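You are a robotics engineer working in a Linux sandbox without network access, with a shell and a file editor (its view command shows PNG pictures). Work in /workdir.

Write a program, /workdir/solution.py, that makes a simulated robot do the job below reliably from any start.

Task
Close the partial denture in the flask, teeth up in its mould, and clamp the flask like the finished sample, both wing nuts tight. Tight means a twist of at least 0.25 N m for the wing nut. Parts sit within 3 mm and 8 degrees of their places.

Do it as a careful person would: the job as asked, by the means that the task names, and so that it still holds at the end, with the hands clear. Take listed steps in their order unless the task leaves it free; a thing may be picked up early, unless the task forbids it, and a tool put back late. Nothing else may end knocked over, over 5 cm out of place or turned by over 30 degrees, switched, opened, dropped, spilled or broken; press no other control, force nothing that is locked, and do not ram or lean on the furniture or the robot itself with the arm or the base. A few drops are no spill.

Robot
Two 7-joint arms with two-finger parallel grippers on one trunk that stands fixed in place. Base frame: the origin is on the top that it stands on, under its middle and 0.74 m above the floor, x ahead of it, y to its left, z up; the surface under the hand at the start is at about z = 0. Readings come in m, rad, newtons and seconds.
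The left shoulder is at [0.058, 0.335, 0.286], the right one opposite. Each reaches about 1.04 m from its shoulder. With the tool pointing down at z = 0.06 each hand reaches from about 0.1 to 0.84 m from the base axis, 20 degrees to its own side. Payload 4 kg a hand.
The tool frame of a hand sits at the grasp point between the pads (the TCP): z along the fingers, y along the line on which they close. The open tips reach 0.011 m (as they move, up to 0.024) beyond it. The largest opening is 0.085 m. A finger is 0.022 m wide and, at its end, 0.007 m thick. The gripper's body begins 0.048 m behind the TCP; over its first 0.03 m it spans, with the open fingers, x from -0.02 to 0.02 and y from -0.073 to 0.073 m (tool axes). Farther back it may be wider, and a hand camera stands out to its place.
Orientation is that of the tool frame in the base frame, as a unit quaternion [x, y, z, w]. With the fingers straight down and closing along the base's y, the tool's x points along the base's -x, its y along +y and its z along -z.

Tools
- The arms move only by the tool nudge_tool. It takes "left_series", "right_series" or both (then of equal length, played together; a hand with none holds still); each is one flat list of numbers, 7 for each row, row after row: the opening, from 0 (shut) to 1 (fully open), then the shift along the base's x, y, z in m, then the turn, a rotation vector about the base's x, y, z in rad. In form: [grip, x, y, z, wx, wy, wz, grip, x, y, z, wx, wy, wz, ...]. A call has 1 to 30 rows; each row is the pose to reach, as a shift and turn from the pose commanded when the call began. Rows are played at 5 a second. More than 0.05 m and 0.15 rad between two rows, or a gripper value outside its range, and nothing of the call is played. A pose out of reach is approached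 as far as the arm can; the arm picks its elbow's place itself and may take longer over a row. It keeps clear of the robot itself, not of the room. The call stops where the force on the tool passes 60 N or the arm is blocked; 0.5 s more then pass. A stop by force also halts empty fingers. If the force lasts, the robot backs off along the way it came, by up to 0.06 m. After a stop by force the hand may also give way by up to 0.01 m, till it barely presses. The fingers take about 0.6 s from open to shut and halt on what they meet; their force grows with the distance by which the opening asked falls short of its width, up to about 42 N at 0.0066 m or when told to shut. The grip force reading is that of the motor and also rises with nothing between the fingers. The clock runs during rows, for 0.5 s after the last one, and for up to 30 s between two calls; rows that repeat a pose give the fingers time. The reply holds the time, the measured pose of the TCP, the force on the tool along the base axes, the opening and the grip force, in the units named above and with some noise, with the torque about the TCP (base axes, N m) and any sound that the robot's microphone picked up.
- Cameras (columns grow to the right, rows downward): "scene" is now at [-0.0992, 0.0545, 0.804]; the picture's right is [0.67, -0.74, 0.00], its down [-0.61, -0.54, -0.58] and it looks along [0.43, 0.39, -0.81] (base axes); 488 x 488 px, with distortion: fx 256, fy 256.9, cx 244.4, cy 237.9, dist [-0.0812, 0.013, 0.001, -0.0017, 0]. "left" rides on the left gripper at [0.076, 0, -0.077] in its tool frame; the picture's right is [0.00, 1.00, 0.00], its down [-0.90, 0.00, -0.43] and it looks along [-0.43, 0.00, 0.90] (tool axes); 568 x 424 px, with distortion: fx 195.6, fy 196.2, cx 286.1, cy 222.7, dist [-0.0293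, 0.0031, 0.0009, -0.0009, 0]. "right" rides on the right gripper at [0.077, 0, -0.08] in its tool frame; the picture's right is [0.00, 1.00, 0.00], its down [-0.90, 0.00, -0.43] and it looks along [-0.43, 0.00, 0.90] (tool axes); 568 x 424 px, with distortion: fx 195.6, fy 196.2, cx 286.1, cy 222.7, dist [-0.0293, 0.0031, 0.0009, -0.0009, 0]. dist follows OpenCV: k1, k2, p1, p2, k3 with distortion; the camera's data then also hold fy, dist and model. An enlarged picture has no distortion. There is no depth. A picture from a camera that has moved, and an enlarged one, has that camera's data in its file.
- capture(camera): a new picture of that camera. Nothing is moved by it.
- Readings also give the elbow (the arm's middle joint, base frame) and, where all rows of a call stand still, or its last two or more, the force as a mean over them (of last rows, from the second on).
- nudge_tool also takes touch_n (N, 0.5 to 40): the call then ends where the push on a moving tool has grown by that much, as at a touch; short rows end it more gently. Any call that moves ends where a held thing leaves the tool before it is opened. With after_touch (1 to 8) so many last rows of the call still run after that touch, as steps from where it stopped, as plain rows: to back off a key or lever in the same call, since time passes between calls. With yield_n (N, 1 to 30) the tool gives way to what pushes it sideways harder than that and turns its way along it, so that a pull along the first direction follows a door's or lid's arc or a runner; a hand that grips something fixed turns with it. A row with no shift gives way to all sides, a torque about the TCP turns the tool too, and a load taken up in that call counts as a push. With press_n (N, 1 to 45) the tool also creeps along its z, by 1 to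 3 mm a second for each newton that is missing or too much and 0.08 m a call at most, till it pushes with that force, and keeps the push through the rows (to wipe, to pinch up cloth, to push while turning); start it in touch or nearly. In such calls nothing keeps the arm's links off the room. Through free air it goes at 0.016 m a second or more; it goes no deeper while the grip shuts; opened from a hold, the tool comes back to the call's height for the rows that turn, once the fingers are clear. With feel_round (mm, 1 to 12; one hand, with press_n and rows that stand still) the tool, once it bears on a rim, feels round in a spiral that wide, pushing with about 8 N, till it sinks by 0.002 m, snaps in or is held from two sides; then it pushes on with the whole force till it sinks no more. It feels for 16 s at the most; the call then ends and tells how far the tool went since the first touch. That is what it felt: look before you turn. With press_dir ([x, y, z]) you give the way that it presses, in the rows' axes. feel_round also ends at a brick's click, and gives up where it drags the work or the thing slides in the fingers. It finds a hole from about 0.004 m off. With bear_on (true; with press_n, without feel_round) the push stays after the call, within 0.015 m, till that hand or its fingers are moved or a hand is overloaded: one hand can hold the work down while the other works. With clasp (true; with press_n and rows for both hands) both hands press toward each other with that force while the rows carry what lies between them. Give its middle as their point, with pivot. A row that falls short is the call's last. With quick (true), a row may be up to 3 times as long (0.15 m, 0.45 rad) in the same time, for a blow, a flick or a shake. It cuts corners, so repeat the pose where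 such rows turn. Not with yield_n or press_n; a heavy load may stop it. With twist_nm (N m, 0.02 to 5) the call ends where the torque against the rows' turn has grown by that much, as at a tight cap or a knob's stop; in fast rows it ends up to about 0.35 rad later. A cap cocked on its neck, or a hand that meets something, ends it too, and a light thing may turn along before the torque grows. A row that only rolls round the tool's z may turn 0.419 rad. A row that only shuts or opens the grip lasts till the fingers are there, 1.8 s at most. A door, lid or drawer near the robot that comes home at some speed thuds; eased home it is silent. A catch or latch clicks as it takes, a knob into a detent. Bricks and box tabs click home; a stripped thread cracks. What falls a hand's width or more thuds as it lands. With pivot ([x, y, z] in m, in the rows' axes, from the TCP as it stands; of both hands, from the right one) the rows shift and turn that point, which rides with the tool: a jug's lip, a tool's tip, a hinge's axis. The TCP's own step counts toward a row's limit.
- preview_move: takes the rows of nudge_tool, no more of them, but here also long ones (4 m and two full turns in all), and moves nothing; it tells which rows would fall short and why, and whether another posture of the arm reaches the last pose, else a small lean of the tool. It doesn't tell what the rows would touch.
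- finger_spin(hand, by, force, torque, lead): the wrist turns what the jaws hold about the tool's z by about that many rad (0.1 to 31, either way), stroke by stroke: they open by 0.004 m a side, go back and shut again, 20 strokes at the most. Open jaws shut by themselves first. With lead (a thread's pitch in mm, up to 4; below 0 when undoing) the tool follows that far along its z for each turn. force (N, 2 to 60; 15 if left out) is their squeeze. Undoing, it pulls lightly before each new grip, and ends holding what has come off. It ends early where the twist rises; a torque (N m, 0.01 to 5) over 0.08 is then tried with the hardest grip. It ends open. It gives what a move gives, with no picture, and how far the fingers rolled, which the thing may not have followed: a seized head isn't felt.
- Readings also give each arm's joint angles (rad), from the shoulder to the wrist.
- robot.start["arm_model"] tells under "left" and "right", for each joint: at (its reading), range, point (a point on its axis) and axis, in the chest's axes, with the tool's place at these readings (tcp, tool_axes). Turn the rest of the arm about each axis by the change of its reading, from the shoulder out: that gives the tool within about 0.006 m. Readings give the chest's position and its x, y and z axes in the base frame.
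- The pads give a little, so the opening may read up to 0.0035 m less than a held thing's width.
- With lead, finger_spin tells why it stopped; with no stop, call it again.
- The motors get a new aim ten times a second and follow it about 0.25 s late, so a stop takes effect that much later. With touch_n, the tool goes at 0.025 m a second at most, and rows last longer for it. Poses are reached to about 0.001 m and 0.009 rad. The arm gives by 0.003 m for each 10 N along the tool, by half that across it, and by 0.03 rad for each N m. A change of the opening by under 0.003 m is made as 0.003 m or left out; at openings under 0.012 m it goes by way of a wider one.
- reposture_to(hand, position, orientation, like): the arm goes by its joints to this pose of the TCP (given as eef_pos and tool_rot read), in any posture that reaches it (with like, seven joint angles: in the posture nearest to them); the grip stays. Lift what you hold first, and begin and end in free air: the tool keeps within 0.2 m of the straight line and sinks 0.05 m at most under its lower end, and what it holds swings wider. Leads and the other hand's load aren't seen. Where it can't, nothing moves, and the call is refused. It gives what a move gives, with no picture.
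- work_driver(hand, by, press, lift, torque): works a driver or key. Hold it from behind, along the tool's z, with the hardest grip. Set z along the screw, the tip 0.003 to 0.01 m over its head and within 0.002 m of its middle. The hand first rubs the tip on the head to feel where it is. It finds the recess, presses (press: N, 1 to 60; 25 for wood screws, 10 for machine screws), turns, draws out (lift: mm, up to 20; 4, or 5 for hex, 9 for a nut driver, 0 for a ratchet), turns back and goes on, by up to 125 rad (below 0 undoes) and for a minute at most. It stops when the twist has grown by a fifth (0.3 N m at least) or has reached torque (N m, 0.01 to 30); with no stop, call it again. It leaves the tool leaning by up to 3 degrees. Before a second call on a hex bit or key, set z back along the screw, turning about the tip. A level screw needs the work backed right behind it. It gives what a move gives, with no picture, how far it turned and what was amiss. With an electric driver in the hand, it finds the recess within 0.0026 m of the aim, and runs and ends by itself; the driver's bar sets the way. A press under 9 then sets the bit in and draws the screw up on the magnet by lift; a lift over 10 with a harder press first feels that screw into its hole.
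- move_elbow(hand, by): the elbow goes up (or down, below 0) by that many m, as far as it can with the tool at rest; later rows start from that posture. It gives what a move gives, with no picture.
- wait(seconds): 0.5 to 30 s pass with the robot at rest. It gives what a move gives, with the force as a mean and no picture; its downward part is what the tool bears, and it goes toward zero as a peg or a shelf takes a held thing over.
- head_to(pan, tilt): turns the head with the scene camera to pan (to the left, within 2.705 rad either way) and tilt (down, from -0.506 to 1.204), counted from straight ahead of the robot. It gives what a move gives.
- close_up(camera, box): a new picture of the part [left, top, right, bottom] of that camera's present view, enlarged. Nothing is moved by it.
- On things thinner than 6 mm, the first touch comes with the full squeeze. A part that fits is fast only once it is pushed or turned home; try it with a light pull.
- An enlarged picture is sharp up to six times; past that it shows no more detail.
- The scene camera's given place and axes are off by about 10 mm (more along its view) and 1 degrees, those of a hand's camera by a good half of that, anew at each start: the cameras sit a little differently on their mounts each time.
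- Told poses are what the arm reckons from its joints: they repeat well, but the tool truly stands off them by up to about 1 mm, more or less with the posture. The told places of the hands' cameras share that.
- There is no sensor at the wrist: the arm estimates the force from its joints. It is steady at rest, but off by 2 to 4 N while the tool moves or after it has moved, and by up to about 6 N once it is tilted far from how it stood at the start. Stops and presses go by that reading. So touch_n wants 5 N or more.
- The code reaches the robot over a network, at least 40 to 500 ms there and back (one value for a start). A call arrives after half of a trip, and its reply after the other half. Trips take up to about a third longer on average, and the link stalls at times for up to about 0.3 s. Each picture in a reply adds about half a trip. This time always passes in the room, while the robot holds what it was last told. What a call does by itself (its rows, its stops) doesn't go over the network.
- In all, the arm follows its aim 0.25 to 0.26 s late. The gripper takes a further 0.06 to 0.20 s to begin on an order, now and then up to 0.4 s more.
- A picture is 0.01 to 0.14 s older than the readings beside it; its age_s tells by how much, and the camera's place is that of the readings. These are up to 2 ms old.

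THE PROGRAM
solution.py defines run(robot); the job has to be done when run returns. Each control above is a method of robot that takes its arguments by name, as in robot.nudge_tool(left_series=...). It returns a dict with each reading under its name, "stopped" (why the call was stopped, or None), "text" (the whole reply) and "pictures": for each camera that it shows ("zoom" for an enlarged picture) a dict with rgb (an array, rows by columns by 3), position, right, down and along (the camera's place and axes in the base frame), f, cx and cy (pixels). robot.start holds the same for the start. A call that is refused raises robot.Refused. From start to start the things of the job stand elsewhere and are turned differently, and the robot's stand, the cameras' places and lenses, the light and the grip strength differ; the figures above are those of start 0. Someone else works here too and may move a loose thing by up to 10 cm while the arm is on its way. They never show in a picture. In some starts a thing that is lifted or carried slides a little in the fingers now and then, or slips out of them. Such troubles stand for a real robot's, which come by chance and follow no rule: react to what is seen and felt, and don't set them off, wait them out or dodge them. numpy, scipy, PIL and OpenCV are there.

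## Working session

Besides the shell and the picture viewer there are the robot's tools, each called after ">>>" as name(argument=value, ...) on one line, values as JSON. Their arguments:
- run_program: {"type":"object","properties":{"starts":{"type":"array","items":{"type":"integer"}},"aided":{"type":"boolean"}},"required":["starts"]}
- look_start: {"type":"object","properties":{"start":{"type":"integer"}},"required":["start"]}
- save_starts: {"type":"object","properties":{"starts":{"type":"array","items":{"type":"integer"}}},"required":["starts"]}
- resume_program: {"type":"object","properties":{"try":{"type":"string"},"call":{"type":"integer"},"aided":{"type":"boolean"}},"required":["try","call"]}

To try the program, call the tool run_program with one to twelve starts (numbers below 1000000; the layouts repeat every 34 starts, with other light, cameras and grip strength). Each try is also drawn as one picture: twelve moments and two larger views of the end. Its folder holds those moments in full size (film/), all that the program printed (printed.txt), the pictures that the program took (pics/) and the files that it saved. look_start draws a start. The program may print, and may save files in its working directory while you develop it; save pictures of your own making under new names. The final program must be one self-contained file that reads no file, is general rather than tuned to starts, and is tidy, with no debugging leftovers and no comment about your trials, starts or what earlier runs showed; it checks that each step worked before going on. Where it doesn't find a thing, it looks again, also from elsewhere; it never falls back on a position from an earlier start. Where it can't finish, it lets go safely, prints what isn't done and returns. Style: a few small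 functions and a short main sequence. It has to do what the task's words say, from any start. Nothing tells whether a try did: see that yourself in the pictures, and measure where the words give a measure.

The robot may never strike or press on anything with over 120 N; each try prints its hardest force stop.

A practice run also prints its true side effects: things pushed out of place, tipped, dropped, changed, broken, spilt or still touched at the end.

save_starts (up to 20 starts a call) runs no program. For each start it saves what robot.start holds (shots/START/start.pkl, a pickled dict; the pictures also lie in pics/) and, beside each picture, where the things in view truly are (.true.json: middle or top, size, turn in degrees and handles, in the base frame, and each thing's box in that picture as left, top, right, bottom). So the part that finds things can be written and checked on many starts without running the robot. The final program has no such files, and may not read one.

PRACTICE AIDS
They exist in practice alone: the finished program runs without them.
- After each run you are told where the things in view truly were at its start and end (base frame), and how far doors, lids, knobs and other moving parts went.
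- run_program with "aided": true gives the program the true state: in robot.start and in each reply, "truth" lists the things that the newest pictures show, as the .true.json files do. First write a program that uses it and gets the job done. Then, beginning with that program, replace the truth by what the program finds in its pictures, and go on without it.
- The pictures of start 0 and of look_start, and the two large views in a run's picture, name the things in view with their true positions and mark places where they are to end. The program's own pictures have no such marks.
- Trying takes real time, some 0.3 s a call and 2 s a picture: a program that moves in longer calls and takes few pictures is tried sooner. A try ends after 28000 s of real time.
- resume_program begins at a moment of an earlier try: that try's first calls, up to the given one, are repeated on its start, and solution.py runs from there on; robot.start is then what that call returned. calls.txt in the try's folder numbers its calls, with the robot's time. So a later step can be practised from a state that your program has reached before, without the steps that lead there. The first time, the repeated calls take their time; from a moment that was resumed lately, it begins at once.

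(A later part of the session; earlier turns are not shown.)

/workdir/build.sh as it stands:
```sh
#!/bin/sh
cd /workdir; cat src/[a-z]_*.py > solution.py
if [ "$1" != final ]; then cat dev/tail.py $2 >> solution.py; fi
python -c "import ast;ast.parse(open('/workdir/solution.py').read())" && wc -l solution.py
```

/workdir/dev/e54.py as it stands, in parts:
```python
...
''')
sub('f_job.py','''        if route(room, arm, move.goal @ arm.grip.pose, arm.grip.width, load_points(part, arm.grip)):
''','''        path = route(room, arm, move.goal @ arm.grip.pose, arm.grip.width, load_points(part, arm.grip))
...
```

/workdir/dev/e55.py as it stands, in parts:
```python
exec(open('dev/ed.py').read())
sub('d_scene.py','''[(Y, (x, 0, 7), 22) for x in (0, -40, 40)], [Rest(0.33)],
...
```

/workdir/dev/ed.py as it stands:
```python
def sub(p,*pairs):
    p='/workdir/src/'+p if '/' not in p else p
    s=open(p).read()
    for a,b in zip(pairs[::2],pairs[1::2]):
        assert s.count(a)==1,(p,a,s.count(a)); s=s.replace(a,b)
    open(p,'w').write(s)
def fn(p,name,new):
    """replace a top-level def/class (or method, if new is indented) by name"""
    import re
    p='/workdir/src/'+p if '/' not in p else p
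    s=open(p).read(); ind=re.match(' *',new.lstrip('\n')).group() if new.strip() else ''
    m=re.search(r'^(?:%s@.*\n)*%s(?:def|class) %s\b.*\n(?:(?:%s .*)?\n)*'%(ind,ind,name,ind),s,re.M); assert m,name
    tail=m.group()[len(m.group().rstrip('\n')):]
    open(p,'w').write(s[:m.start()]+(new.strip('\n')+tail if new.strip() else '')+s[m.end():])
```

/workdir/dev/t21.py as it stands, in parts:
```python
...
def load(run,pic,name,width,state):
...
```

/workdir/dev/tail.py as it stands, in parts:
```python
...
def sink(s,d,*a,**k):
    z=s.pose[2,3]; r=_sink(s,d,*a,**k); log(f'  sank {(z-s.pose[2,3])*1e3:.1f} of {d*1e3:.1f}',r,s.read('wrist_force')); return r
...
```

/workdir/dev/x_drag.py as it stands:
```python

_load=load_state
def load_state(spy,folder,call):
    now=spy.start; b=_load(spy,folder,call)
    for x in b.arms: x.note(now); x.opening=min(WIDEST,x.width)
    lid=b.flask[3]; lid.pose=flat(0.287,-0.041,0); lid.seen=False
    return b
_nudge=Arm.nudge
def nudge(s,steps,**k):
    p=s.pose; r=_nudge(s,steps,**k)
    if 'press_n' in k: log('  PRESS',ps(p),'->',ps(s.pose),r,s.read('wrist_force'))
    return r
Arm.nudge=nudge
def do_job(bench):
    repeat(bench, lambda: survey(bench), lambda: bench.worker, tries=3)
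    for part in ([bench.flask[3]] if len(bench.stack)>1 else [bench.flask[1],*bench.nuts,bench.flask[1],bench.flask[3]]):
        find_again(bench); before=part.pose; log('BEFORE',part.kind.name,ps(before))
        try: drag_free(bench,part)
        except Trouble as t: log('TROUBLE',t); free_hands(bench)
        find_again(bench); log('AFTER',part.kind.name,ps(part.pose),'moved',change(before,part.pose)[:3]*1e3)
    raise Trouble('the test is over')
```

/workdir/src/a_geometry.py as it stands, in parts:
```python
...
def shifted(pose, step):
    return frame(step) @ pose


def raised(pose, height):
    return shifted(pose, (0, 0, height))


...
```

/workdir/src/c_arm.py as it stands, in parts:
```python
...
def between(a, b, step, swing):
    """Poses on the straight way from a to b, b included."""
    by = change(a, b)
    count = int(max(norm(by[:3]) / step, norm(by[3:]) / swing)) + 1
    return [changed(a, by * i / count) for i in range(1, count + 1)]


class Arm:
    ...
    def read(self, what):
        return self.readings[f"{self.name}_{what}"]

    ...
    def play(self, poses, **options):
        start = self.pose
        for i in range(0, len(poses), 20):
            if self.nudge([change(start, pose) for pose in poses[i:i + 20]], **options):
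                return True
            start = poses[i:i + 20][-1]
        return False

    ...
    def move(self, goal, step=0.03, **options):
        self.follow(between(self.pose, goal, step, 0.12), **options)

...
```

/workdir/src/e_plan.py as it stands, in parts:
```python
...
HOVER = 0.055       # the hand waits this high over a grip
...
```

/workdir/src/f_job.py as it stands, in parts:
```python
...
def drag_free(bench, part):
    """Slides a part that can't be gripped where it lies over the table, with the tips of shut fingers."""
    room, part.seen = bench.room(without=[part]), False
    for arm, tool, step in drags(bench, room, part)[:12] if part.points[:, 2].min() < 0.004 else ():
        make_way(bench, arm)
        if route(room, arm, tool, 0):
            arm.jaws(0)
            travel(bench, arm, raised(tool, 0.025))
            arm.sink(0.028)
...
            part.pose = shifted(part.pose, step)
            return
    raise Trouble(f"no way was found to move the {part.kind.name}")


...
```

```bash
cd /workdir && for d in runs/071* runs/072*; do echo $d; grep "PRESS\|sank\|AFTER\|TROUBLE\|REFUSED\|reply nudge\|Error" $d/log.txt | cut -c1-200; done
```

```text
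runs/071_start4010
 792.2   sank 21.0 of 28.0 True [1.2, 1.1, -0.2]
 795.4   PRESS [291.3 -33.3 41.1 | 60.1 19.9 179.9] -> [291.8 26.8 41.1 | 60.2 19.8 179.9] None [0.4, 1.1, 9.0]
 823.8 AFTER flask lid [287.0 18.7 15.0 | -143.8 0.0 180.0] moved [ 0.2 59.4 -0. ]
runs/072_start4001
 107.2   sank 21.8 of 28.0 True [-0.3, -0.2, 0.8]
 110.4   PRESS [120.5 77.8 45.5 | 79.9 0.1 -179.9] -> [176.8 98.1 45.5 | 79.9 -0.2 -180.0] None [-1.4, -1.2, 9.2]
 111.6 TROUBLE the right hand was held up on its way
 134.6 AFTER lower flask half [174.5 97.0 0.0 | -174.2 0.0 0.0] moved [54.6 19.7  0. ]
 134.6 TROUBLE no way was found to move the denture
 274.1 AFTER denture [-6.4 -270.4 0.0 | -53.7 0.0 0.0] moved [-0.4 -1.6  0. ]
 291.2   sank 27.9 of 28.0 False [-0.1, 0.3, -1.2]
 294.4   PRESS [205.9 -336.0 26.3 | -99.9 -20.1 179.8] -> [257.9 -322.4 26.2 | -100.3 -21.0 179.8] None [-6.1, -1.7, 9.4]
 295.6 TROUBLE the left hand was held up on its way
 319.9 AFTER flask ring [249.2 -325.2 0.0 | 169.7 0.0 0.0] moved [44.  19.2  0. ]
 374.4   sank 25.7 of 28.0 False [-0.4, -1.1, 4.4]
 377.6   PRESS [78.5 206.8 38.6 | 39.8 -0.0 -179.9] -> [78.3 151.4 38.5 | 39.8 -0.3 -179.4] None [-1.0, 3.6, 9.8]
 378.9 TROUBLE the right hand was held up on its way
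 398.8 AFTER flask lid [77.8 159.2 0.0 | -104.2 0.0 0.0] moved [ -0.7 -47.5   0. ]
 431.3   sank 25.7 of 28.0 True [0.6, -0.9, 1.5]
 434.6   PRESS [228.8 14.7 33.5 | 59.9 0.2 180.0] -> [276.2 50.8 33.3 | 60.0 0.0 -180.0] None [-3.6, -2.0, 10.8]
 464.1 AFTER pressure bar [275.2 49.2 0.0 | 66.9 0.0 0.0] moved [47.  34.9  0. ]
 502.5   sank 25.1 of 28.0 True [0.7, 0.0, 0.4]
 505.5   PRESS [229.7 -261.6 40.6 | -80.2 0.0 179.7] -> [279.3 -228.3 40.6 | -80.0 -0.7 179.9] None [-0.7, 1.9, 10.5]
 506.7 TROUBLE the left hand was held up on its way
 532.2 AFTER wing nut [272.2 -235.5 8.5 | -21.1 0.0 -90.0] moved [45.6 33.6  0. ]
 584.2   sank 28.2 of 28.0 False [1.9, 0.9, 0.3]
 587.4   PRESS [2.7 -209.2 36.8 | -180.0 20.1 -179.9] -> [17.5 -158.9 26.1 | -179.7 19.7 -178.7] None [-2.1, -6.3, 11.5]
 588.7 TROUBLE the left hand was held up on its way
 606.3 AFTER wing nut [12.1 -122.1 8.5 | -3.9 0.0 90.0] moved [-3.8 81.2  0. ]
runs/072_start4003
 102.0   sank 17.1 of 28.0 True [0.2, 0.3, 2.1]
 105.2   PRESS [233.0 320.9 48.5 | 80.2 -19.7 180.0] -> [251.6 269.4 48.5 | 80.3 -20.7 179.9] None [-0.3, 3.6, 8.8]
 106.4 TROUBLE the right hand was held up on its way
 138.5 AFTER lower flask half [251.8 274.4 0.0 | -1.5 0.0 0.0] moved [ 17.6 -54.4   0. ]
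 177.7   sank 27.7 of 28.0 False [0.6, 0.2, 1.5]
 180.7   PRESS [162.1 561.4 36.3 | 60.1 0.1 179.9] -> [161.9 620.4 23.8 | 60.1 0.1 179.8] None [2.3, -4.5, 7.2]
 202.3 AFTER denture [188.7 486.7 0.0 | -44.7 0.0 0.0] moved [ 26.4 -74.7   0. ]
 242.6   sank 27.7 of 28.0 False [-0.1, 0.5, 2.0]
 245.8   PRESS [83.7 664.5 27.1 | 80.0 0.1 -179.9] -> [129.4 698.7 23.6 | 79.8 0.1 -179.6] None [-3.6, -2.1, 8.6]
 267.6 AFTER flask ring [117.6 693.7 0.0 | 167.5 0.0 0.0] moved [34.1 28.7  0. ]
 303.3   sank 22.0 of 28.0 True [1.2, 0.6, 2.5]
 306.5   PRESS [242.4 437.4 40.8 | 20.2 19.7 -179.9] -> [261.4 381.0 40.9 | 20.2 19.8 -179.7] None [-0.3, 3.5, 12.6]
 329.0 AFTER flask lid [247.9 393.7 0.0 | 7.1 0.0 0.0] moved [ 12.9 -41.    0. ]
 386.8   sank 17.5 of 28.0 True [0.8, -0.7, 0.8]
 390.0   PRESS [158.0 347.9 35.9 | 140.1 -40.0 180.0] -> [140.9 406.4 35.8 | 140.4 -40.3 179.3] None [1.9, -2.2, 10.8]
 391.2 TROUBLE the right hand was held up on its way
 423.6 AFTER pressure bar [128.0 412.7 0.0 | -93.8 0.0 0.0] moved [-18.2  55.4   0. ]
 465.4   sank 24.2 of 28.0 True [0.2, -0.1, 3.2]
 468.4   PRESS [112.2 561.9 40.3 | 79.9 19.8 179.9] -> [146.8 609.6 25.7 | 79.9 19.9 180.0] None [-1.0, 0.5, 5.3]
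 490.3 AFTER wing nut [99.9 555.8 8.5 | 96.1 18.9 90.0] moved [-2.9  3.6  0. ]
 530.5   sank 26.5 of 28.0 False [0.8, -0.2, 4.7]
 533.7   PRESS [357.3 681.7 40.3 | 59.7 0.1 179.6] -> [298.8 683.3 40.3 | 59.7 -0.3 179.6] None [2.4, -0.3, 9.9]
 534.9 TROUBLE the left hand was held up on its way
 560.5 AFTER wing nut [292.8 676.1 8.5 | 126.2 18.7 90.0] moved [-57.9  -1.1   0. ]
```

```bash
cd /workdir && python - <<'E'
exec(open('dev/ed.py').read())
sub('f_job.py',
'''            arm.sink(0.028)
            arm.play(between(arm.pose, shifted(arm.pose, step), 0.005, 1), press_n=10, press_dir=[0, 0, -1])
            part.pose = shifted(part.pose, step)
            return arm.move(raised(arm.pose, HOVER))
''','''            arm.sink(0.028)
            arm.play([arm.pose] * 6 + between(arm.pose, shifted(arm.pose, step), 0.005, 1),
                     press_n=6, press_dir=[0, 0, -1])
            arm.play(between(arm.pose, raised(arm.pose, HOVER), 0.02, 1))
            part.pose = shifted(part.pose, step)
            return
''')
E
sed -i 's/bench.flask+bench.nuts)/[bench.flask[1],*bench.nuts,bench.flask[1],bench.flask[3]])/' dev/x_drag.py; ./build.sh dev dev/x_drag.py
```

```text
2136 solution.py
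```

>>> run_program(starts=[4003,4006], aided=true)

```text
start 4003: the program ran to its end; ended at 432 s after 199 calls; force stops 0; side effects: none; picture: runs/073_start4003/film.png
truly, at the start (base frame, m): flask clamp middle [0.285, 0.562, 0.047], turned -7.0 degrees; lower flask half middle [0.233, 0.329, 0.016], turned -1.0 degrees; partial denture middle [0.162, 0.561, 0.008], turned -46.0 degrees; flask ring middle [0.084, 0.665, 0.012], turned 155.0 degrees; flask lid middle [0.235, 0.434, 0.008], turned 10.0 degrees; pressure bar middle [0.146, 0.357, 0.005], turned 86.0 degrees; wing nut middle [0.36, 0.683, 0.009], turned 126.0 degrees; wing nut middle [0.112, 0.554, 0.009], turned 100.0 degrees; folded yellow t-shirt middle [0.202, -0.055, 0.031], turned 91.0 degrees; folded yellow t-shirt middle [0.199, -0.059, 0.01], turned 89.0 degrees
truly, at the end (base frame, m): flask clamp middle [0.285, 0.562, 0.047], turned -7.0 degrees; lower flask half middle [0.233, 0.329, 0.016], turned -1.0 degrees; partial denture middle [0.163, 0.625, 0.008], turned -42.0 degrees; flask ring middle [0.084, 0.665, 0.012], turned 155.0 degrees; flask lid middle [0.245, 0.432, 0.008], turned 7.0 degrees; pressure bar middle [0.146, 0.357, 0.005], turned 86.0 degrees; wing nut middle [0.314, 0.68, 0.009], turned 129.0 degrees; wing nut middle [0.102, 0.559, 0.009], turned 105.0 degrees; finished sample middle [-0.046, 0.57, 0.049], turned 105.0 degrees
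Stopped, as the test is over. Not done: the lower flask half is not in its place; the denture is not in its place; the flask ring is not in its place; the flask lid is not in its place; the pressure bar is not in its place; the wing nut is not in its place; the wing nut is not in its place

start 4006: the program ran to its end; ended at 421 s after 199 calls; force stops 0; side effects: none; picture: runs/073_start4006/film.png
truly, at the start (base frame, m): flask clamp middle [0.441, 0.294, 0.047], turned -78.0 degrees; lower flask half middle [0.241, 0.571, 0.016], turned -24.0 degrees; partial denture middle [0.476, 0.791, 0.008], turned 143.0 degrees; flask ring middle [0.467, 0.604, 0.012], turned 93.0 degrees; flask lid middle [0.386, 0.455, 0.008], turned -69.0 degrees; pressure bar middle [0.293, 0.302, 0.005], turned 132.0 degrees; wing nut middle [0.494, 0.449, 0.009], turned 75.0 degrees; wing nut middle [0.378, 0.735, 0.009], turned 83.0 degrees; folded yellow t-shirt middle [0.352, -0.105, 0.031], turned 91.0 degrees; folded yellow t-shirt middle [0.349, -0.109, 0.01], turned 89.0 degrees; finished sample middle [0.104, 0.52, 0.049], turned 105.0 degrees
truly, at the end (base frame, m): flask clamp middle [0.441, 0.294, 0.047], turned -78.0 degrees; lower flask half middle [0.241, 0.571, 0.016], turned -24.0 degrees; partial denture middle [0.422, 0.685, 0.008], turned 143.0 degrees; flask ring middle [0.467, 0.604, 0.012], turned 93.0 degrees; flask lid middle [0.341, 0.471, 0.008], turned -66.0 degrees; pressure bar middle [0.293, 0.302, 0.005], turned 132.0 degrees; wing nut middle [0.447, 0.483, 0.009], turned 75.0 degrees; wing nut middle [0.361, 0.682, 0.009], turned 83.0 degrees; finished sample middle [0.104, 0.52, 0.049], turned 105.0 degrees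; sample sign middle [-0.011, 0.52, 0.081], turned 90.0 degrees
truly, parts that move: teal box right back ear turns from 90 (shut) to 0 (open) degrees: 0 at the start, 0 to 0 on the way, 0 at the end
Stopped, as the test is over. Not done: the lower flask half is not in its place; the denture is not in its place; the flask ring is not in its place; the flask lid is not in its place; the pressure bar is not in its place; the wing nut is not in its place; the wing nut is not in its place
```

```bash
cd /workdir && for d in runs/073*; do echo $d; grep "PRESS\|AFTER\|TROUBLE\|REFUSED\|reply nudge\|Error" $d/log.txt | cut -c1-200; done
```

```text
runs/073_start4003
 111.0   PRESS [161.7 562.1 38.1 | 59.7 -0.1 -179.9] -> [161.9 621.5 38.0 | 59.6 -0.1 -179.9] None [-0.3, -2.6, 7.4]
 132.5 AFTER denture [161.1 619.7 0.0 | -46.4 0.0 0.0] moved [-1. 58.  0.]
 177.9   PRESS [356.4 681.9 40.4 | 60.2 0.1 -179.8] -> [297.2 683.1 39.7 | 60.3 0.0 -179.8] None [1.2, 0.5, 6.6]
 199.5 AFTER wing nut [304.7 674.2 8.5 | 128.9 18.4 90.0] moved [-46.   -3.3   0. ]
 241.1   PRESS [111.7 562.9 39.3 | 80.0 20.0 180.0] -> [62.6 597.5 32.5 | 80.1 20.1 -179.9] None [1.0, 0.0, 2.4]
 262.5 AFTER wing nut [91.0 557.1 8.5 | 104.1 18.5 90.0] moved [-11.5   4.4   0. ]
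 307.9   PRESS [160.4 620.2 38.3 | 80.0 0.0 -180.0] -> [179.3 676.8 28.2 | 80.0 0.2 180.0] None [0.5, -0.2, 1.8]
 329.3 AFTER denture [162.4 625.8 0.0 | -42.0 0.0 0.0] moved [1.3 6.1 0. ]
 372.5   PRESS [242.4 437.7 40.8 | 20.0 20.0 179.8] -> [299.7 419.2 38.2 | 20.0 20.1 179.8] None [1.1, -0.7, 2.3]
 397.1 AFTER flask lid [245.3 432.2 0.0 | 7.6 0.0 0.0] moved [10.7 -2.8  0. ]
runs/073_start4006
 112.3   PRESS [476.2 791.7 37.7 | 40.3 0.1 -179.9] -> [442.1 744.0 38.0 | 40.2 -0.1 -179.9] None [0.2, 2.1, 4.3]
 134.0 AFTER denture [441.1 742.4 0.0 | 143.2 0.0 0.0] moved [-34.3 -49.3   0. ]
 172.7   PRESS [492.0 450.7 40.8 | 19.8 0.1 -179.8] -> [445.0 485.2 40.7 | 19.9 -0.2 -179.9] None [2.0, 0.9, 5.9]
 196.7 AFTER wing nut [436.6 485.5 8.5 | -104.5 0.0 -90.0] moved [-47.5  33.4   0. ]
 240.0   PRESS [375.2 735.9 40.6 | 60.1 -0.5 179.9] -> [358.0 679.2 40.6 | 60.0 -0.7 179.9] None [0.6, 1.8, 5.3]
 261.9 AFTER wing nut [350.7 683.3 8.5 | 83.8 -18.3 90.0] moved [-16.3 -53.5   0. ]
 302.0   PRESS [441.9 742.4 38.1 | 39.7 -0.3 -180.0] -> [424.0 686.5 38.1 | 39.6 -0.7 -179.8] None [-1.6, 3.0, 6.2]
 323.9 AFTER denture [422.2 684.6 0.0 | 143.3 0.0 0.0] moved [-18.9 -57.7   0. ]
 364.3   PRESS [386.8 454.8 38.9 | 20.4 -0.1 -179.7] -> [331.3 473.3 38.6 | 20.1 -0.2 180.0] None [3.1, -0.4, 4.5]
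 386.0 AFTER flask lid [341.3 470.7 0.0 | 114.0 0.0 0.0] moved [-44.9  15.6   0. ]
```

```bash
cd /workdir && sed -i 's/press_n=6, press_dir/press_n=8, press_dir/' src/f_job.py && : > dev/resume.txt && ./build.sh final && python dev/lint.py && cp solution.py final_v4.py.txt && cp -r src src_bak16 && diff final_v3.py.txt solution.py | grep -v "^[0-9]" | cut -c1-130
```

```text
1983 solution.py
unused run
long fn find_anyhow 25
long fn take_nut 27
lines >120: 0  >130: []
> def exposure(table, others):
>     """The cost of working at each cell: a part that falls near an edge or beside a thing is hard to get back."""
>     margins = CELL * cv2.distanceTransform((table & (others == 0)).astype(np.uint8), cv2.DIST_L2, 5)
>     return 10 * np.maximum(0, 0.1 - margins)
> 
> 
> DRAG = 0.06         # a part that is hemmed in is drawn so far into the open
<         self.hazards = np.ones(CELLS, np.uint8)
---
>         self.hazards, self.exposure = np.ones(CELLS, np.uint8), np.zeros(CELLS)
<                  for tool in (level @ goal @ grip.pose for level in free)]
---
>                  + bench.exposure[cells(level[:2, 3])] for level in free for tool in [level @ goal @ grip.pose]]
<     if not move:
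<         part.seen = False
<         raise Trouble(f"no way was found to move the {part.kind.name}")
> def drags(bench, room, part):
>     """Arms, poses of their shut fingers on a part's middle and steps that draw it into the open; the best first."""
>     outline, middle = part.points[::6, :2], part.points.mean(0)[:2]
>     tips = (*middle, max(0.006, painted(part.mesh)[cells(middle)]))
> 
>     def crowding(step):
>         way = cells(outline + np.linspace(0.2, 1, 5)[:, None, None] * step)
>         return 20 * (room.narrow[way] > 0).mean() + (room.generous[way] > 0).mean() + bench.exposure[way].mean()
> 
>     tools = [down(tips, yaw, lean) @ frame((0, 0, -fingertip(0)))
>              for yaw, lean in product(np.radians(range(0, 360, 20)), np.radians((0, -20, 20, 40)))]
>     options = [(room.cost(arm, tool, 0) + room.cost(arm, shifted(tool, (*step, 0)), 0) + cost, arm, tool, (*step, 0))
>                for step in sorted(circle(DRAG), key=crowding)[:3] if bench.table[cells(middle + step)]
>                for cost in [crowding(step)] for arm, tool in product(bench.arms, tools)]
>     return [option[1:] for option in sorted(options, key=lambda option: option[0]) if option[0] < np.inf]
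> 
> 
>     bench.exposure = exposure(bench.table, bench.others)
<     heights = carve(views)
<     places = places[((grown(heights, 0.021) > 0) & (bench.others == 0))[cells(places)]]
---
>     heights, vacant = carve(views), (bench.others == 0).astype(np.uint8)
>     places = places[((grown(heights, 0.021) > 0) & (grown(vacant, 0.03) > 0))[cells(places)]]
<         bench.others = np.minimum(bench.others, grown(heights, 0.006))
---
>         bench.others = np.minimum(bench.others, grown(heights, 0.006)) * ~area(part.kind, part.pose)
> def drag_free(bench, part):
>     """Slides a part that can't be gripped where it lies over the table, with the tips of shut fingers."""
>     room, part.seen = bench.room(without=[part]), False
>     for arm, tool, step in drags(bench, room, part)[:12] if part.points[:, 2].min() < 0.004 else ():
>         make_way(bench, arm)
>         if route(room, arm, tool, 0):
>             arm.jaws(0)
>             travel(bench, arm, raised(tool, 0.025))
>             arm.sink(0.028)
>             arm.play([arm.pose] * 6 + between(arm.pose, shifted(arm.pose, step), 0.005, 1),
>                      press_n=8, press_dir=[0, 0, -1])
>             arm.play(between(arm.pose, raised(arm.pose, HOVER), 0.02, 1))
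>             part.pose = shifted(part.pose, step)
>             return
>     raise Trouble(f"no way was found to move the {part.kind.name}")
> 
> 
>     if not move:
>         return drag_free(bench, part)
```

>>> run_program(starts=[5000,5001,5002,5003,5004,5005,5006,5007,5008,5009,5010,5011])

```text
start 5000: the program ran to its end; ended at 1131 s after 760 calls; force stops 0; side effects: none; picture: runs/074_start5000/film.png
truly, at the start (base frame, m): flask clamp middle [0.449, 0.626, 0.047], turned 101.0 degrees; lower flask half middle [0.482, 0.28, 0.016], turned -41.0 degrees; partial denture middle [0.247, 0.594, 0.008], turned 112.0 degrees; flask ring middle [0.383, 0.404, 0.012], turned -125.0 degrees; flask lid middle [0.356, 0.295, 0.008], turned -29.0 degrees; pressure bar middle [0.241, 0.318, 0.005], turned 76.0 degrees; wing nut middle [0.385, 0.505, 0.009], turned -19.0 degrees; wing nut middle [0.47, 0.487, 0.009], turned -131.0 degrees; folded yellow t-shirt middle [0.352, -0.105, 0.031], turned 91.0 degrees; folded yellow t-shirt middle [0.349, -0.109, 0.01], turned 89.0 degrees; finished sample middle [0.104, 0.52, 0.049], turned 105.0 degrees
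truly, at the end (base frame, m): flask clamp middle [0.448, 0.626, 0.047], turned 101.0 degrees; lower flask half middle [0.448, 0.625, 0.028], turned 102.0 degrees; partial denture middle [0.448, 0.626, 0.037], turned 102.0 degrees; flask ring middle [0.448, 0.625, 0.046], turned -78.0 degrees; flask lid middle [0.448, 0.625, 0.059], turned 102.0 degrees; pressure bar middle [0.448, 0.626, 0.072], turned 101.0 degrees; wing nut middle [0.459, 0.569, 0.087], turned -40.0 degrees; wing nut middle [0.436, 0.683, 0.087], turned 149.0 degrees; finished sample middle [0.104, 0.52, 0.049], turned 105.0 degrees; sample sign middle [-0.011, 0.52, 0.081], turned 90.0 degrees
truly, parts that move: teal box right back ear turns from 90 (shut) to 0 (open) degrees: 0 at the start, 0 to 0 on the way, 0 at the end
Trouble: the flask ring slipped out of the fingers
Trouble: the pressure bar slipped out of the fingers
Trouble: the wing nut slipped out of the fingers
Trouble: the wing nut slipped out of the fingers
The denture is closed in the flask, and both wing nuts are tight.

start 5001: the program ran to its end; ended at 813 s after 690 calls; force stops 0; side effects: none; picture: runs/074_start5001/film.png
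truly, at the start (base frame, m): flask clamp middle [0.318, 0.403, 0.047], turned -15.0 degrees; lower flask half middle [0.368, 0.531, 0.016], turned -92.0 degrees; partial denture middle [0.342, 0.648, 0.008], turned 2.0 degrees; flask ring middle [0.261, 0.704, 0.012], turned -132.0 degrees; flask lid middle [0.459, 0.386, 0.008], turned -77.0 degrees; pressure bar middle [0.187, 0.381, 0.005], turned 90.0 degrees; wing nut middle [0.438, 0.714, 0.009], turned -59.0 degrees; wing nut middle [0.163, 0.668, 0.009], turned 120.0 degrees; finished sample middle [0.054, 0.57, 0.049], turned 105.0 degrees; folded yellow t-shirt middle [0.302, -0.055, 0.031], turned 91.0 degrees; folded yellow t-shirt middle [0.299, -0.059, 0.01], turned 89.0 degrees; sample sign middle [-0.061, 0.57, 0.081], turned 90.0 degrees; gauze box middle [-0.096, 0.79, 0.03], turned 81.0 degrees
truly, at the end (base frame, m): flask clamp middle [0.346, 0.392, 0.047], turned 77.0 degrees; lower flask half middle [0.346, 0.391, 0.028], turned -103.0 degrees; partial denture middle [0.347, 0.391, 0.037], turned -103.0 degrees; flask ring middle [0.347, 0.391, 0.046], turned -103.0 degrees; flask lid middle [0.347, 0.392, 0.059], turned 77.0 degrees; pressure bar middle [0.346, 0.391, 0.072], turned 76.0 degrees; wing nut middle [0.359, 0.448, 0.087], turned 124.0 degrees; wing nut middle [0.333, 0.335, 0.087], turned -57.0 degrees; finished sample middle [0.054, 0.57, 0.049], turned 105.0 degrees; sample sign middle [-0.061, 0.57, 0.081], turned 90.0 degrees
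The denture is closed in the flask, and both wing nuts are tight.

start 5002: the program ran to its end; ended at 887 s after 619 calls; force stops 0; side effects: none; picture: runs/074_start5002/film.png
truly, at the start (base frame, m): flask clamp middle [0.364, 0.5, 0.047], turned 90.0 degrees; lower flask half middle [0.407, 0.652, 0.016], turned -6.0 degrees; partial denture middle [0.442, 0.47, 0.008], turned 159.0 degrees; flask ring middle [0.275, 0.664, 0.012], turned 45.0 degrees; flask lid middle [0.467, 0.384, 0.008], turned 25.0 degrees; pressure bar middle [0.276, 0.366, 0.005], turned 85.0 degrees; wing nut middle [0.258, 0.538, 0.009], turned -18.0 degrees; wing nut middle [0.34, 0.358, 0.009], turned -148.0 degrees; folded yellow t-shirt middle [0.352, -0.105, 0.031], turned 91.0 degrees; folded yellow t-shirt middle [0.349, -0.109, 0.01], turned 89.0 degrees; finished sample middle [0.104, 0.52, 0.049], turned 105.0 degrees
truly, at the end (base frame, m): flask clamp middle [0.36, 0.499, 0.047], turned 87.0 degrees; lower flask half middle [0.36, 0.499, 0.028], turned 87.0 degrees; partial denture middle [0.36, 0.498, 0.037], turned 87.0 degrees; flask ring middle [0.361, 0.499, 0.046], turned 87.0 degrees; flask lid middle [0.36, 0.499, 0.059], turned 87.0 degrees; pressure bar middle [0.361, 0.499, 0.072], turned 87.0 degrees; wing nut middle [0.363, 0.557, 0.087], turned -63.0 degrees; wing nut middle [0.357, 0.441, 0.087], turned 121.0 degrees; finished sample middle [0.104, 0.52, 0.049], turned 105.0 degrees; sample sign middle [-0.011, 0.52, 0.081], turned 90.0 degrees
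truly, parts that move: teal box right back ear turns from 90 (shut) to 0 (open) degrees: 0 at the start, 0 to 0 on the way, 0 at the end
The denture is closed in the flask, and both wing nuts are tight.

start 5003: the program ran to its end; ended at 889 s after 556 calls; force stops 0; side effects: none; picture: runs/074_start5003/film.png
truly, at the start (base frame, m): flask clamp middle [0.426, 0.554, 0.047], turned 92.0 degrees; lower flask half middle [0.319, 0.548, 0.016], turned -104.0 degrees; partial denture middle [0.253, 0.639, 0.008], turned 155.0 degrees; flask ring middle [0.179, 0.664, 0.012], turned 83.0 degrees; flask lid middle [0.45, 0.405, 0.008], turned 74.0 degrees; pressure bar middle [0.278, 0.313, 0.005], turned 67.0 degrees; wing nut middle [0.528, 0.441, 0.009], turned -174.0 degrees; wing nut middle [0.403, 0.824, 0.009], turned 46.0 degrees; folded yellow t-shirt middle [0.352, -0.105, 0.031], turned 91.0 degrees; folded yellow t-shirt middle [0.349, -0.109, 0.01], turned 89.0 degrees; finished sample middle [0.104, 0.52, 0.049], turned 105.0 degrees; sample sign middle [-0.011, 0.52, 0.081], turned 90.0 degrees; gauze box middle [-0.046, 0.74, 0.03], turned 81.0 degrees
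truly, at the end (base frame, m): flask clamp middle [0.422, 0.554, 0.047], turned 90.0 degrees; lower flask half middle [0.422, 0.553, 0.028], turned -90.0 degrees; partial denture middle [0.422, 0.554, 0.037], turned -90.0 degrees; flask ring middle [0.422, 0.554, 0.046], turned 90.0 degrees; flask lid middle [0.422, 0.554, 0.059], turned 90.0 degrees; pressure bar middle [0.422, 0.553, 0.072], turned 90.0 degrees; wing nut middle [0.422, 0.612, 0.087], turned 125.0 degrees; wing nut middle [0.422, 0.496, 0.087], turned 125.0 degrees; finished sample middle [0.104, 0.52, 0.049], turned 105.0 degrees; sample sign middle [-0.011, 0.52, 0.081], turned 90.0 degrees
truly, parts that move: teal box right back ear turns from 90 (shut) to 0 (open) degrees: 0 at the start, 0 to 0 on the way, 0 at the end
The denture is closed in the flask, and both wing nuts are tight.

start 5004: the program ran to its end; ended at 837 s after 608 calls; force stops 0; side effects: none; picture: runs/074_start5004/film.png
truly, at the start (base frame, m): flask clamp middle [0.423, 0.483, 0.047], turned 83.0 degrees; lower flask half middle [0.446, 0.309, 0.016], turned 18.0 degrees; partial denture middle [0.497, 0.697, 0.008], turned -89.0 degrees; flask ring middle [0.286, 0.585, 0.012], turned 111.0 degrees; flask lid middle [0.201, 0.312, 0.008], turned 111.0 degrees; pressure bar middle [0.281, 0.316, 0.005], turned 91.0 degrees; wing nut middle [0.524, 0.585, 0.009], turned 116.0 degrees; wing nut middle [0.525, 0.455, 0.009], turned -3.0 degrees; finished sample middle [0.154, 0.47, 0.049], turned 105.0 degrees; folded yellow t-shirt middle [0.402, -0.155, 0.031], turned 91.0 degrees; folded yellow t-shirt middle [0.399, -0.159, 0.01], turned 89.0 degrees; sample sign middle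 [0.039, 0.47, 0.081], turned 90.0 degrees
truly, at the end (base frame, m): flask clamp middle [0.421, 0.483, 0.047], turned 82.0 degrees; lower flask half middle [0.422, 0.483, 0.028], turned 82.0 degrees; partial denture middle [0.422, 0.482, 0.037], turned 82.0 degrees; flask ring middle [0.422, 0.483, 0.046], turned 82.0 degrees; flask lid middle [0.422, 0.482, 0.059], turned 82.0 degrees; pressure bar middle [0.422, 0.483, 0.072], turned 82.0 degrees; wing nut middle [0.429, 0.54, 0.087], turned 103.0 degrees; wing nut middle [0.413, 0.426, 0.087], turned -63.0 degrees; finished sample middle [0.154, 0.47, 0.049], turned 105.0 degrees; sample sign middle [0.039, 0.47, 0.081], turned 90.0 degrees; gauze box middle [0.004, 0.69, 0.03], turned 81.0 degrees
truly, parts that move: teal box right back ear turns from 90 (shut) to 0 (open) degrees: 0 at the start, 0 to 0 on the way, 0 at the end; teal box right lid wing turns from 90 (shut) to 0 (open) degrees: 0 at the start, 0 to 0 on the way, 0 at the end; teal box right side turns from 90 (shut) to 0 (open) degrees: -0 at the start, -0 to -0 on the way, -0 at the end
The denture is closed in the flask, and both wing nuts are tight.

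start 5005: the program ran to its end; ended at 738 s after 549 calls; force stops 0; side effects: none; picture: runs/074_start5005/film.png
truly, at the start (base frame, m): flask clamp middle [0.37, 0.39, 0.047], turned 86.0 degrees; lower flask half middle [0.504, 0.294, 0.016], turned 6.0 degrees; partial denture middle [0.524, 0.674, 0.008], turned -92.0 degrees; flask ring middle [0.294, 0.788, 0.012], turned -1.0 degrees; flask lid middle [0.444, 0.549, 0.008], turned 52.0 degrees; pressure bar middle [0.229, 0.485, 0.005], turned 121.0 degrees; wing nut middle [0.378, 0.669, 0.009], turned -109.0 degrees; wing nut middle [0.469, 0.453, 0.009], turned -17.0 degrees; folded yellow t-shirt middle [0.352, -0.105, 0.031], turned 91.0 degrees; folded yellow t-shirt middle [0.349, -0.109, 0.01], turned 89.0 degrees; finished sample middle [0.104, 0.52, 0.049], turned 105.0 degrees
truly, at the end (base frame, m): flask clamp middle [0.364, 0.39, 0.047], turned 83.0 degrees; lower flask half middle [0.364, 0.389, 0.028], turned 83.0 degrees; partial denture middle [0.364, 0.389, 0.037], turned 83.0 degrees; flask ring middle [0.364, 0.389, 0.046], turned 84.0 degrees; flask lid middle [0.364, 0.389, 0.059], turned 84.0 degrees; pressure bar middle [0.364, 0.389, 0.072], turned 83.0 degrees; wing nut middle [0.371, 0.448, 0.087], turned 119.0 degrees; wing nut middle [0.357, 0.332, 0.087], turned 122.0 degrees; finished sample middle [0.104, 0.52, 0.049], turned 105.0 degrees; sample sign middle [-0.011, 0.52, 0.081], turned 90.0 degrees
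truly, parts that move: teal box right back ear turns from 90 (shut) to 0 (open) degrees: 0 at the start, 0 to 0 on the way, 0 at the end
The denture is closed in the flask, and both wing nuts are tight.

start 5006: the program ran to its end; ended at 1013 s after 619 calls; force stops 0; side effects: none; picture: runs/074_start5006/film.png
truly, at the start (base frame, m): flask clamp middle [0.226, -0.392, 0.047], turned -17.0 degrees; lower flask half middle [0.036, -0.192, 0.016], turned -96.0 degrees; partial denture middle [0.241, -0.573, 0.008], turned 138.0 degrees; flask ring middle [0.325, -0.275, 0.012], turned 66.0 degrees; flask lid middle [0.199, -0.237, 0.008], turned 42.0 degrees; pressure bar middle [0.247, -0.133, 0.005], turned -43.0 degrees; wing nut middle [0.348, -0.608, 0.009], turned 49.0 degrees; wing nut middle [0.417, -0.387, 0.009], turned -13.0 degrees; sample sign middle [0.517, -0.077, 0.081], turned -45.0 degrees; finished sample middle [0.436, -0.158, 0.049], turned -30.0 degrees; gauze box middle [0.697, -0.208, 0.03], turned -54.0 degrees; pumice tub middle [0.315, 0.16, 0.05], turned -25.0 degrees
truly, at the end (base frame, m): flask clamp middle [0.317, -0.487, 0.047], turned 44.0 degrees; lower flask half middle [0.317, -0.487, 0.028], turned -136.0 degrees; flask ring middle [0.317, -0.488, 0.046], turned 44.0 degrees; flask lid middle [0.316, -0.488, 0.059], turned -136.0 degrees; pressure bar middle [0.318, -0.487, 0.072], turned 44.0 degrees; wing nut middle [0.276, -0.528, 0.087], turned 95.0 degrees; wing nut middle [0.359, -0.447, 0.087], turned 93.0 degrees; mask box middle [0.262, 0.488, 0.04], turned 139.0 degrees
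The denture is closed in the flask, and both wing nuts are tight.

start 5007: the program ran to its end; ended at 1324 s after 787 calls; force stops 0; side effects: none; picture: runs/074_start5007/film.png
truly, at the start (base frame, m): flask clamp middle [0.423, -0.396, 0.047], turned 1.0 degrees; lower flask half middle [0.223, -0.029, 0.016], turned 103.0 degrees; partial denture middle [0.4, -0.629, 0.008], turned -155.0 degrees; flask ring middle [0.253, -0.435, 0.012], turned 36.0 degrees; flask lid middle [0.34, -0.261, 0.008], turned 130.0 degrees; pressure bar middle [0.141, -0.141, 0.005], turned -65.0 degrees; wing nut middle [0.309, -0.514, 0.009], turned -78.0 degrees; wing nut middle [0.178, -0.31, 0.009], turned 111.0 degrees; sample sign middle [0.517, -0.077, 0.081], turned -45.0 degrees; finished sample middle [0.436, -0.158, 0.049], turned -30.0 degrees; pumice tub middle [0.315, 0.16, 0.05], turned -25.0 degrees
truly, at the end (base frame, m): flask clamp middle [0.422, -0.394, 0.047], turned -1.0 degrees; lower flask half middle [0.422, -0.394, 0.028], turned -1.0 degrees; partial denture middle [0.422, -0.394, 0.037], turned -1.0 degrees; flask ring middle [0.422, -0.394, 0.046], turned 179.0 degrees; flask lid middle [0.422, -0.394, 0.059], turned 179.0 degrees; pressure bar middle [0.422, -0.393, 0.072], turned 179.0 degrees; wing nut middle [0.364, -0.393, 0.087], turned -140.0 degrees; wing nut middle [0.48, -0.395, 0.087], turned -147.0 degrees; mask box middle [0.262, 0.488, 0.04], turned 139.0 degrees
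Trouble: the denture slipped out of the fingers
Trouble: the denture slipped out of the fingers
The denture is closed in the flask, and both wing nuts are tight.

start 5008: the program ran to its end; ended at 1257 s after 739 calls; force stops 0; side effects: none; picture: runs/074_start5008/film.png
truly, at the start (base frame, m): flask clamp middle [0.284, 0.552, 0.047], turned -143.0 degrees; lower flask half middle [0.504, 0.569, 0.016], turned -22.0 degrees; partial denture middle [0.172, 0.67, 0.008], turned 59.0 degrees; flask ring middle [0.409, 0.748, 0.012], turned -148.0 degrees; flask lid middle [0.474, 0.306, 0.008], turned -76.0 degrees; pressure bar middle [0.332, 0.37, 0.005], turned 96.0 degrees; wing nut middle [0.407, 0.492, 0.009], turned 135.0 degrees; wing nut middle [0.498, 0.723, 0.009], turned -19.0 degrees; folded yellow t-shirt middle [0.352, -0.105, 0.031], turned 91.0 degrees; folded yellow t-shirt middle [0.349, -0.109, 0.01], turned 89.0 degrees; finished sample middle [0.104, 0.52, 0.049], turned 105.0 degrees
truly, at the end (base frame, m): flask clamp middle [0.295, 0.568, 0.047], turned -81.0 degrees; lower flask half middle [0.296, 0.567, 0.028], turned 98.0 degrees; partial denture middle [0.296, 0.568, 0.037], turned 99.0 degrees; flask ring middle [0.296, 0.568, 0.046], turned -82.0 degrees; flask lid middle [0.296, 0.568, 0.059], turned 98.0 degrees; pressure bar middle [0.295, 0.567, 0.072], turned 99.0 degrees; wing nut middle [0.286, 0.625, 0.087], turned -50.0 degrees; wing nut middle [0.304, 0.51, 0.087], turned -51.0 degrees; finished sample middle [0.104, 0.52, 0.049], turned 105.0 degrees; sample sign middle [-0.011, 0.52, 0.081], turned 90.0 degrees
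Trouble: the fingers did not close on the flask lid
Trouble: the flask lid slipped out of the fingers
Trouble: the wing nut slipped out of the fingers
Trouble: the wing nut slipped out of the fingers
The denture is closed in the flask, and both wing nuts are tight.

start 5009: the program ran to its end; ended at 1002 s after 561 calls; force stops 0; side effects: none; picture: runs/074_start5009/film.png
truly, at the start (base frame, m): flask clamp middle [0.457, 0.628, 0.047], turned -158.0 degrees; lower flask half middle [0.515, 0.279, 0.016], turned 166.0 degrees; partial denture middle [0.201, 0.579, 0.008], turned -138.0 degrees; flask ring middle [0.292, 0.689, 0.012], turned 55.0 degrees; flask lid middle [0.371, 0.306, 0.008], turned -77.0 degrees; pressure bar middle [0.333, 0.437, 0.005], turned 62.0 degrees; wing nut middle [0.454, 0.769, 0.009], turned 26.0 degrees; wing nut middle [0.528, 0.417, 0.009], turned 84.0 degrees; folded yellow t-shirt middle [0.352, -0.105, 0.031], turned 91.0 degrees; folded yellow t-shirt middle [0.349, -0.109, 0.01], turned 89.0 degrees; gauze box middle [-0.046, 0.74, 0.03], turned 81.0 degrees; finished sample middle [0.104, 0.52, 0.049], turned 105.0 degrees; sample sign middle [-0.011, 0.52, 0.081], turned 90.0 degrees
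truly, at the end (base frame, m): flask clamp middle [0.455, 0.63, 0.047], turned -158.0 degrees; lower flask half middle [0.455, 0.631, 0.028], turned -158.0 degrees; partial denture middle [0.456, 0.631, 0.037], turned -158.0 degrees; flask ring middle [0.455, 0.631, 0.046], turned 22.0 degrees; flask lid middle [0.455, 0.631, 0.059], turned 22.0 degrees; pressure bar middle [0.455, 0.631, 0.072], turned 22.0 degrees; wing nut middle [0.401, 0.609, 0.087], turned -116.0 degrees; wing nut middle [0.509, 0.652, 0.087], turned -114.0 degrees; finished sample middle [0.104, 0.52, 0.049], turned 105.0 degrees; sample sign middle [-0.011, 0.52, 0.081], turned 90.0 degrees
truly, parts that move: teal box right back ear turns from 90 (shut) to 0 (open) degrees: 0 at the start, 0 to 0 on the way, 0 at the end
The denture is closed in the flask, and both wing nuts are tight.

start 5010: the program ran to its end; ended at 910 s after 610 calls; force stops 0; side effects: none; picture: runs/074_start5010/film.png
truly, at the start (base frame, m): flask clamp middle [0.347, 0.722, 0.047], turned -138.0 degrees; lower flask half middle [0.428, 0.242, 0.016], turned 123.0 degrees; partial denture middle [0.462, 0.358, 0.008], turned -166.0 degrees; flask ring middle [0.484, 0.478, 0.012], turned -34.0 degrees; flask lid middle [0.372, 0.504, 0.008], turned 115.0 degrees; pressure bar middle [0.252, 0.311, 0.005], turned 61.0 degrees; wing nut middle [0.326, 0.592, 0.009], turned -142.0 degrees; wing nut middle [0.289, 0.459, 0.009], turned -155.0 degrees; folded yellow t-shirt middle [0.352, -0.105, 0.031], turned 91.0 degrees; folded yellow t-shirt middle [0.349, -0.109, 0.01], turned 89.0 degrees; finished sample middle [0.104, 0.52, 0.049], turned 105.0 degrees
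truly, at the end (base frame, m): flask clamp middle [0.342, 0.725, 0.047], turned -144.0 degrees; lower flask half middle [0.342, 0.725, 0.028], turned -143.0 degrees; partial denture middle [0.341, 0.725, 0.037], turned -143.0 degrees; flask ring middle [0.342, 0.725, 0.046], turned -143.0 degrees; flask lid middle [0.342, 0.725, 0.059], turned 37.0 degrees; pressure bar middle [0.342, 0.725, 0.072], turned 37.0 degrees; wing nut middle [0.389, 0.759, 0.087], turned 86.0 degrees; wing nut middle [0.295, 0.69, 0.087], turned 84.0 degrees; finished sample middle [0.104, 0.52, 0.049], turned 105.0 degrees; sample sign middle [-0.011, 0.52, 0.081], turned 90.0 degrees
Trouble: the flask ring slipped out of the fingers
The denture is closed in the flask, and both wing nuts are tight.

start 5011: the program ran to its end; ended at 1431 s after 787 calls; force stops 0; side effects: none; picture: runs/074_start5011/film.png
truly, at the start (base frame, m): flask clamp middle [0.191, -0.438, 0.047], turned -149.0 degrees; lower flask half middle [0.344, -0.32, 0.016], turned -160.0 degrees; partial denture middle [0.221, -0.61, 0.008], turned 31.0 degrees; flask ring middle [0.289, -0.528, 0.012], turned 18.0 degrees; flask lid middle [0.116, -0.217, 0.008], turned 135.0 degrees; pressure bar middle [0.21, -0.189, 0.005], turned -39.0 degrees; wing nut middle [0.367, -0.436, 0.009], turned -127.0 degrees; wing nut middle [0.396, -0.538, 0.009], turned -84.0 degrees; sample sign middle [0.482, -0.112, 0.081], turned -45.0 degrees; finished sample middle [0.4, -0.194, 0.049], turned -30.0 degrees; pumice tub middle [0.28, 0.124, 0.05], turned -25.0 degrees
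truly, at the end (base frame, m): flask clamp middle [0.495, -0.39, 0.047], turned 158.0 degrees; lower flask half middle [0.495, -0.39, 0.028], turned 158.0 degrees; flask ring middle [0.495, -0.389, 0.046], turned -22.0 degrees; flask lid middle [0.495, -0.389, 0.059], turned -22.0 degrees; pressure bar middle [0.495, -0.389, 0.072], turned 158.0 degrees; wing nut middle [0.548, -0.411, 0.087], turned 8.0 degrees; wing nut middle [0.441, -0.368, 0.087], turned -167.0 degrees; mask box middle [0.226, 0.453, 0.04], turned 139.0 degrees
truly, parts that move: teal box right front ear turns from 90 (shut) to 0 (open) degrees: -0 at the start, -0 to -0 on the way, -0 at the end; teal box right side turns from 90 (shut) to 0 (open) degrees: -0 at the start, -0 to -0 on the way, -0 at the end
Trouble: the flask ring slipped out of the fingers
Trouble: the flask lid slipped out of the fingers
Trouble: the pressure bar slipped out of the fingers
The denture is closed in the flask, and both wing nuts are tight.
```

```bash
cd /workdir && cat > dev/dent.py <<'E'
"""For each try: the last close picture in which much pink shows (the denture before the lid hides it)."""
import sys,glob,os,cv2,json,numpy as np
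ims=[]
for d in sys.argv[1:]:
    fs=sorted(glob.glob(d+'/pics/*_zoom.png'),key=lambda f:int(os.path.basename(f).split('_')[0])); hits=[]
    for f in fs:
        if json.load(open(f[:-3]+'json'))['position'][2]>0.25: continue
        im=cv2.imread(f).astype(float); b,g,r=im.transpose(2,0,1)
        if ((r>1.25*g)&(b>0.8*g)&(r>70)).sum()>250: hits.append(f)
    for f in hits[-4:-3]+hits[-2:-1]:
        im=cv2.resize(cv2.imread(f),(320,240)); cv2.putText(im,d[-4:]+' '+os.path.basename(f)[:4],(4,16),0,.5,(0,255,255)); ims.append(im)
while len(ims)%4: ims.append(0*ims[0])
cv2.imwrite('/workdir/dev/m.png',np.vstack([np.hstack(ims[i:i+4]) for i in range(0,len(ims),4)]))
E
python dev/dent.py runs/074_start5006 runs/074_start5011
```

```text
(no output)
```

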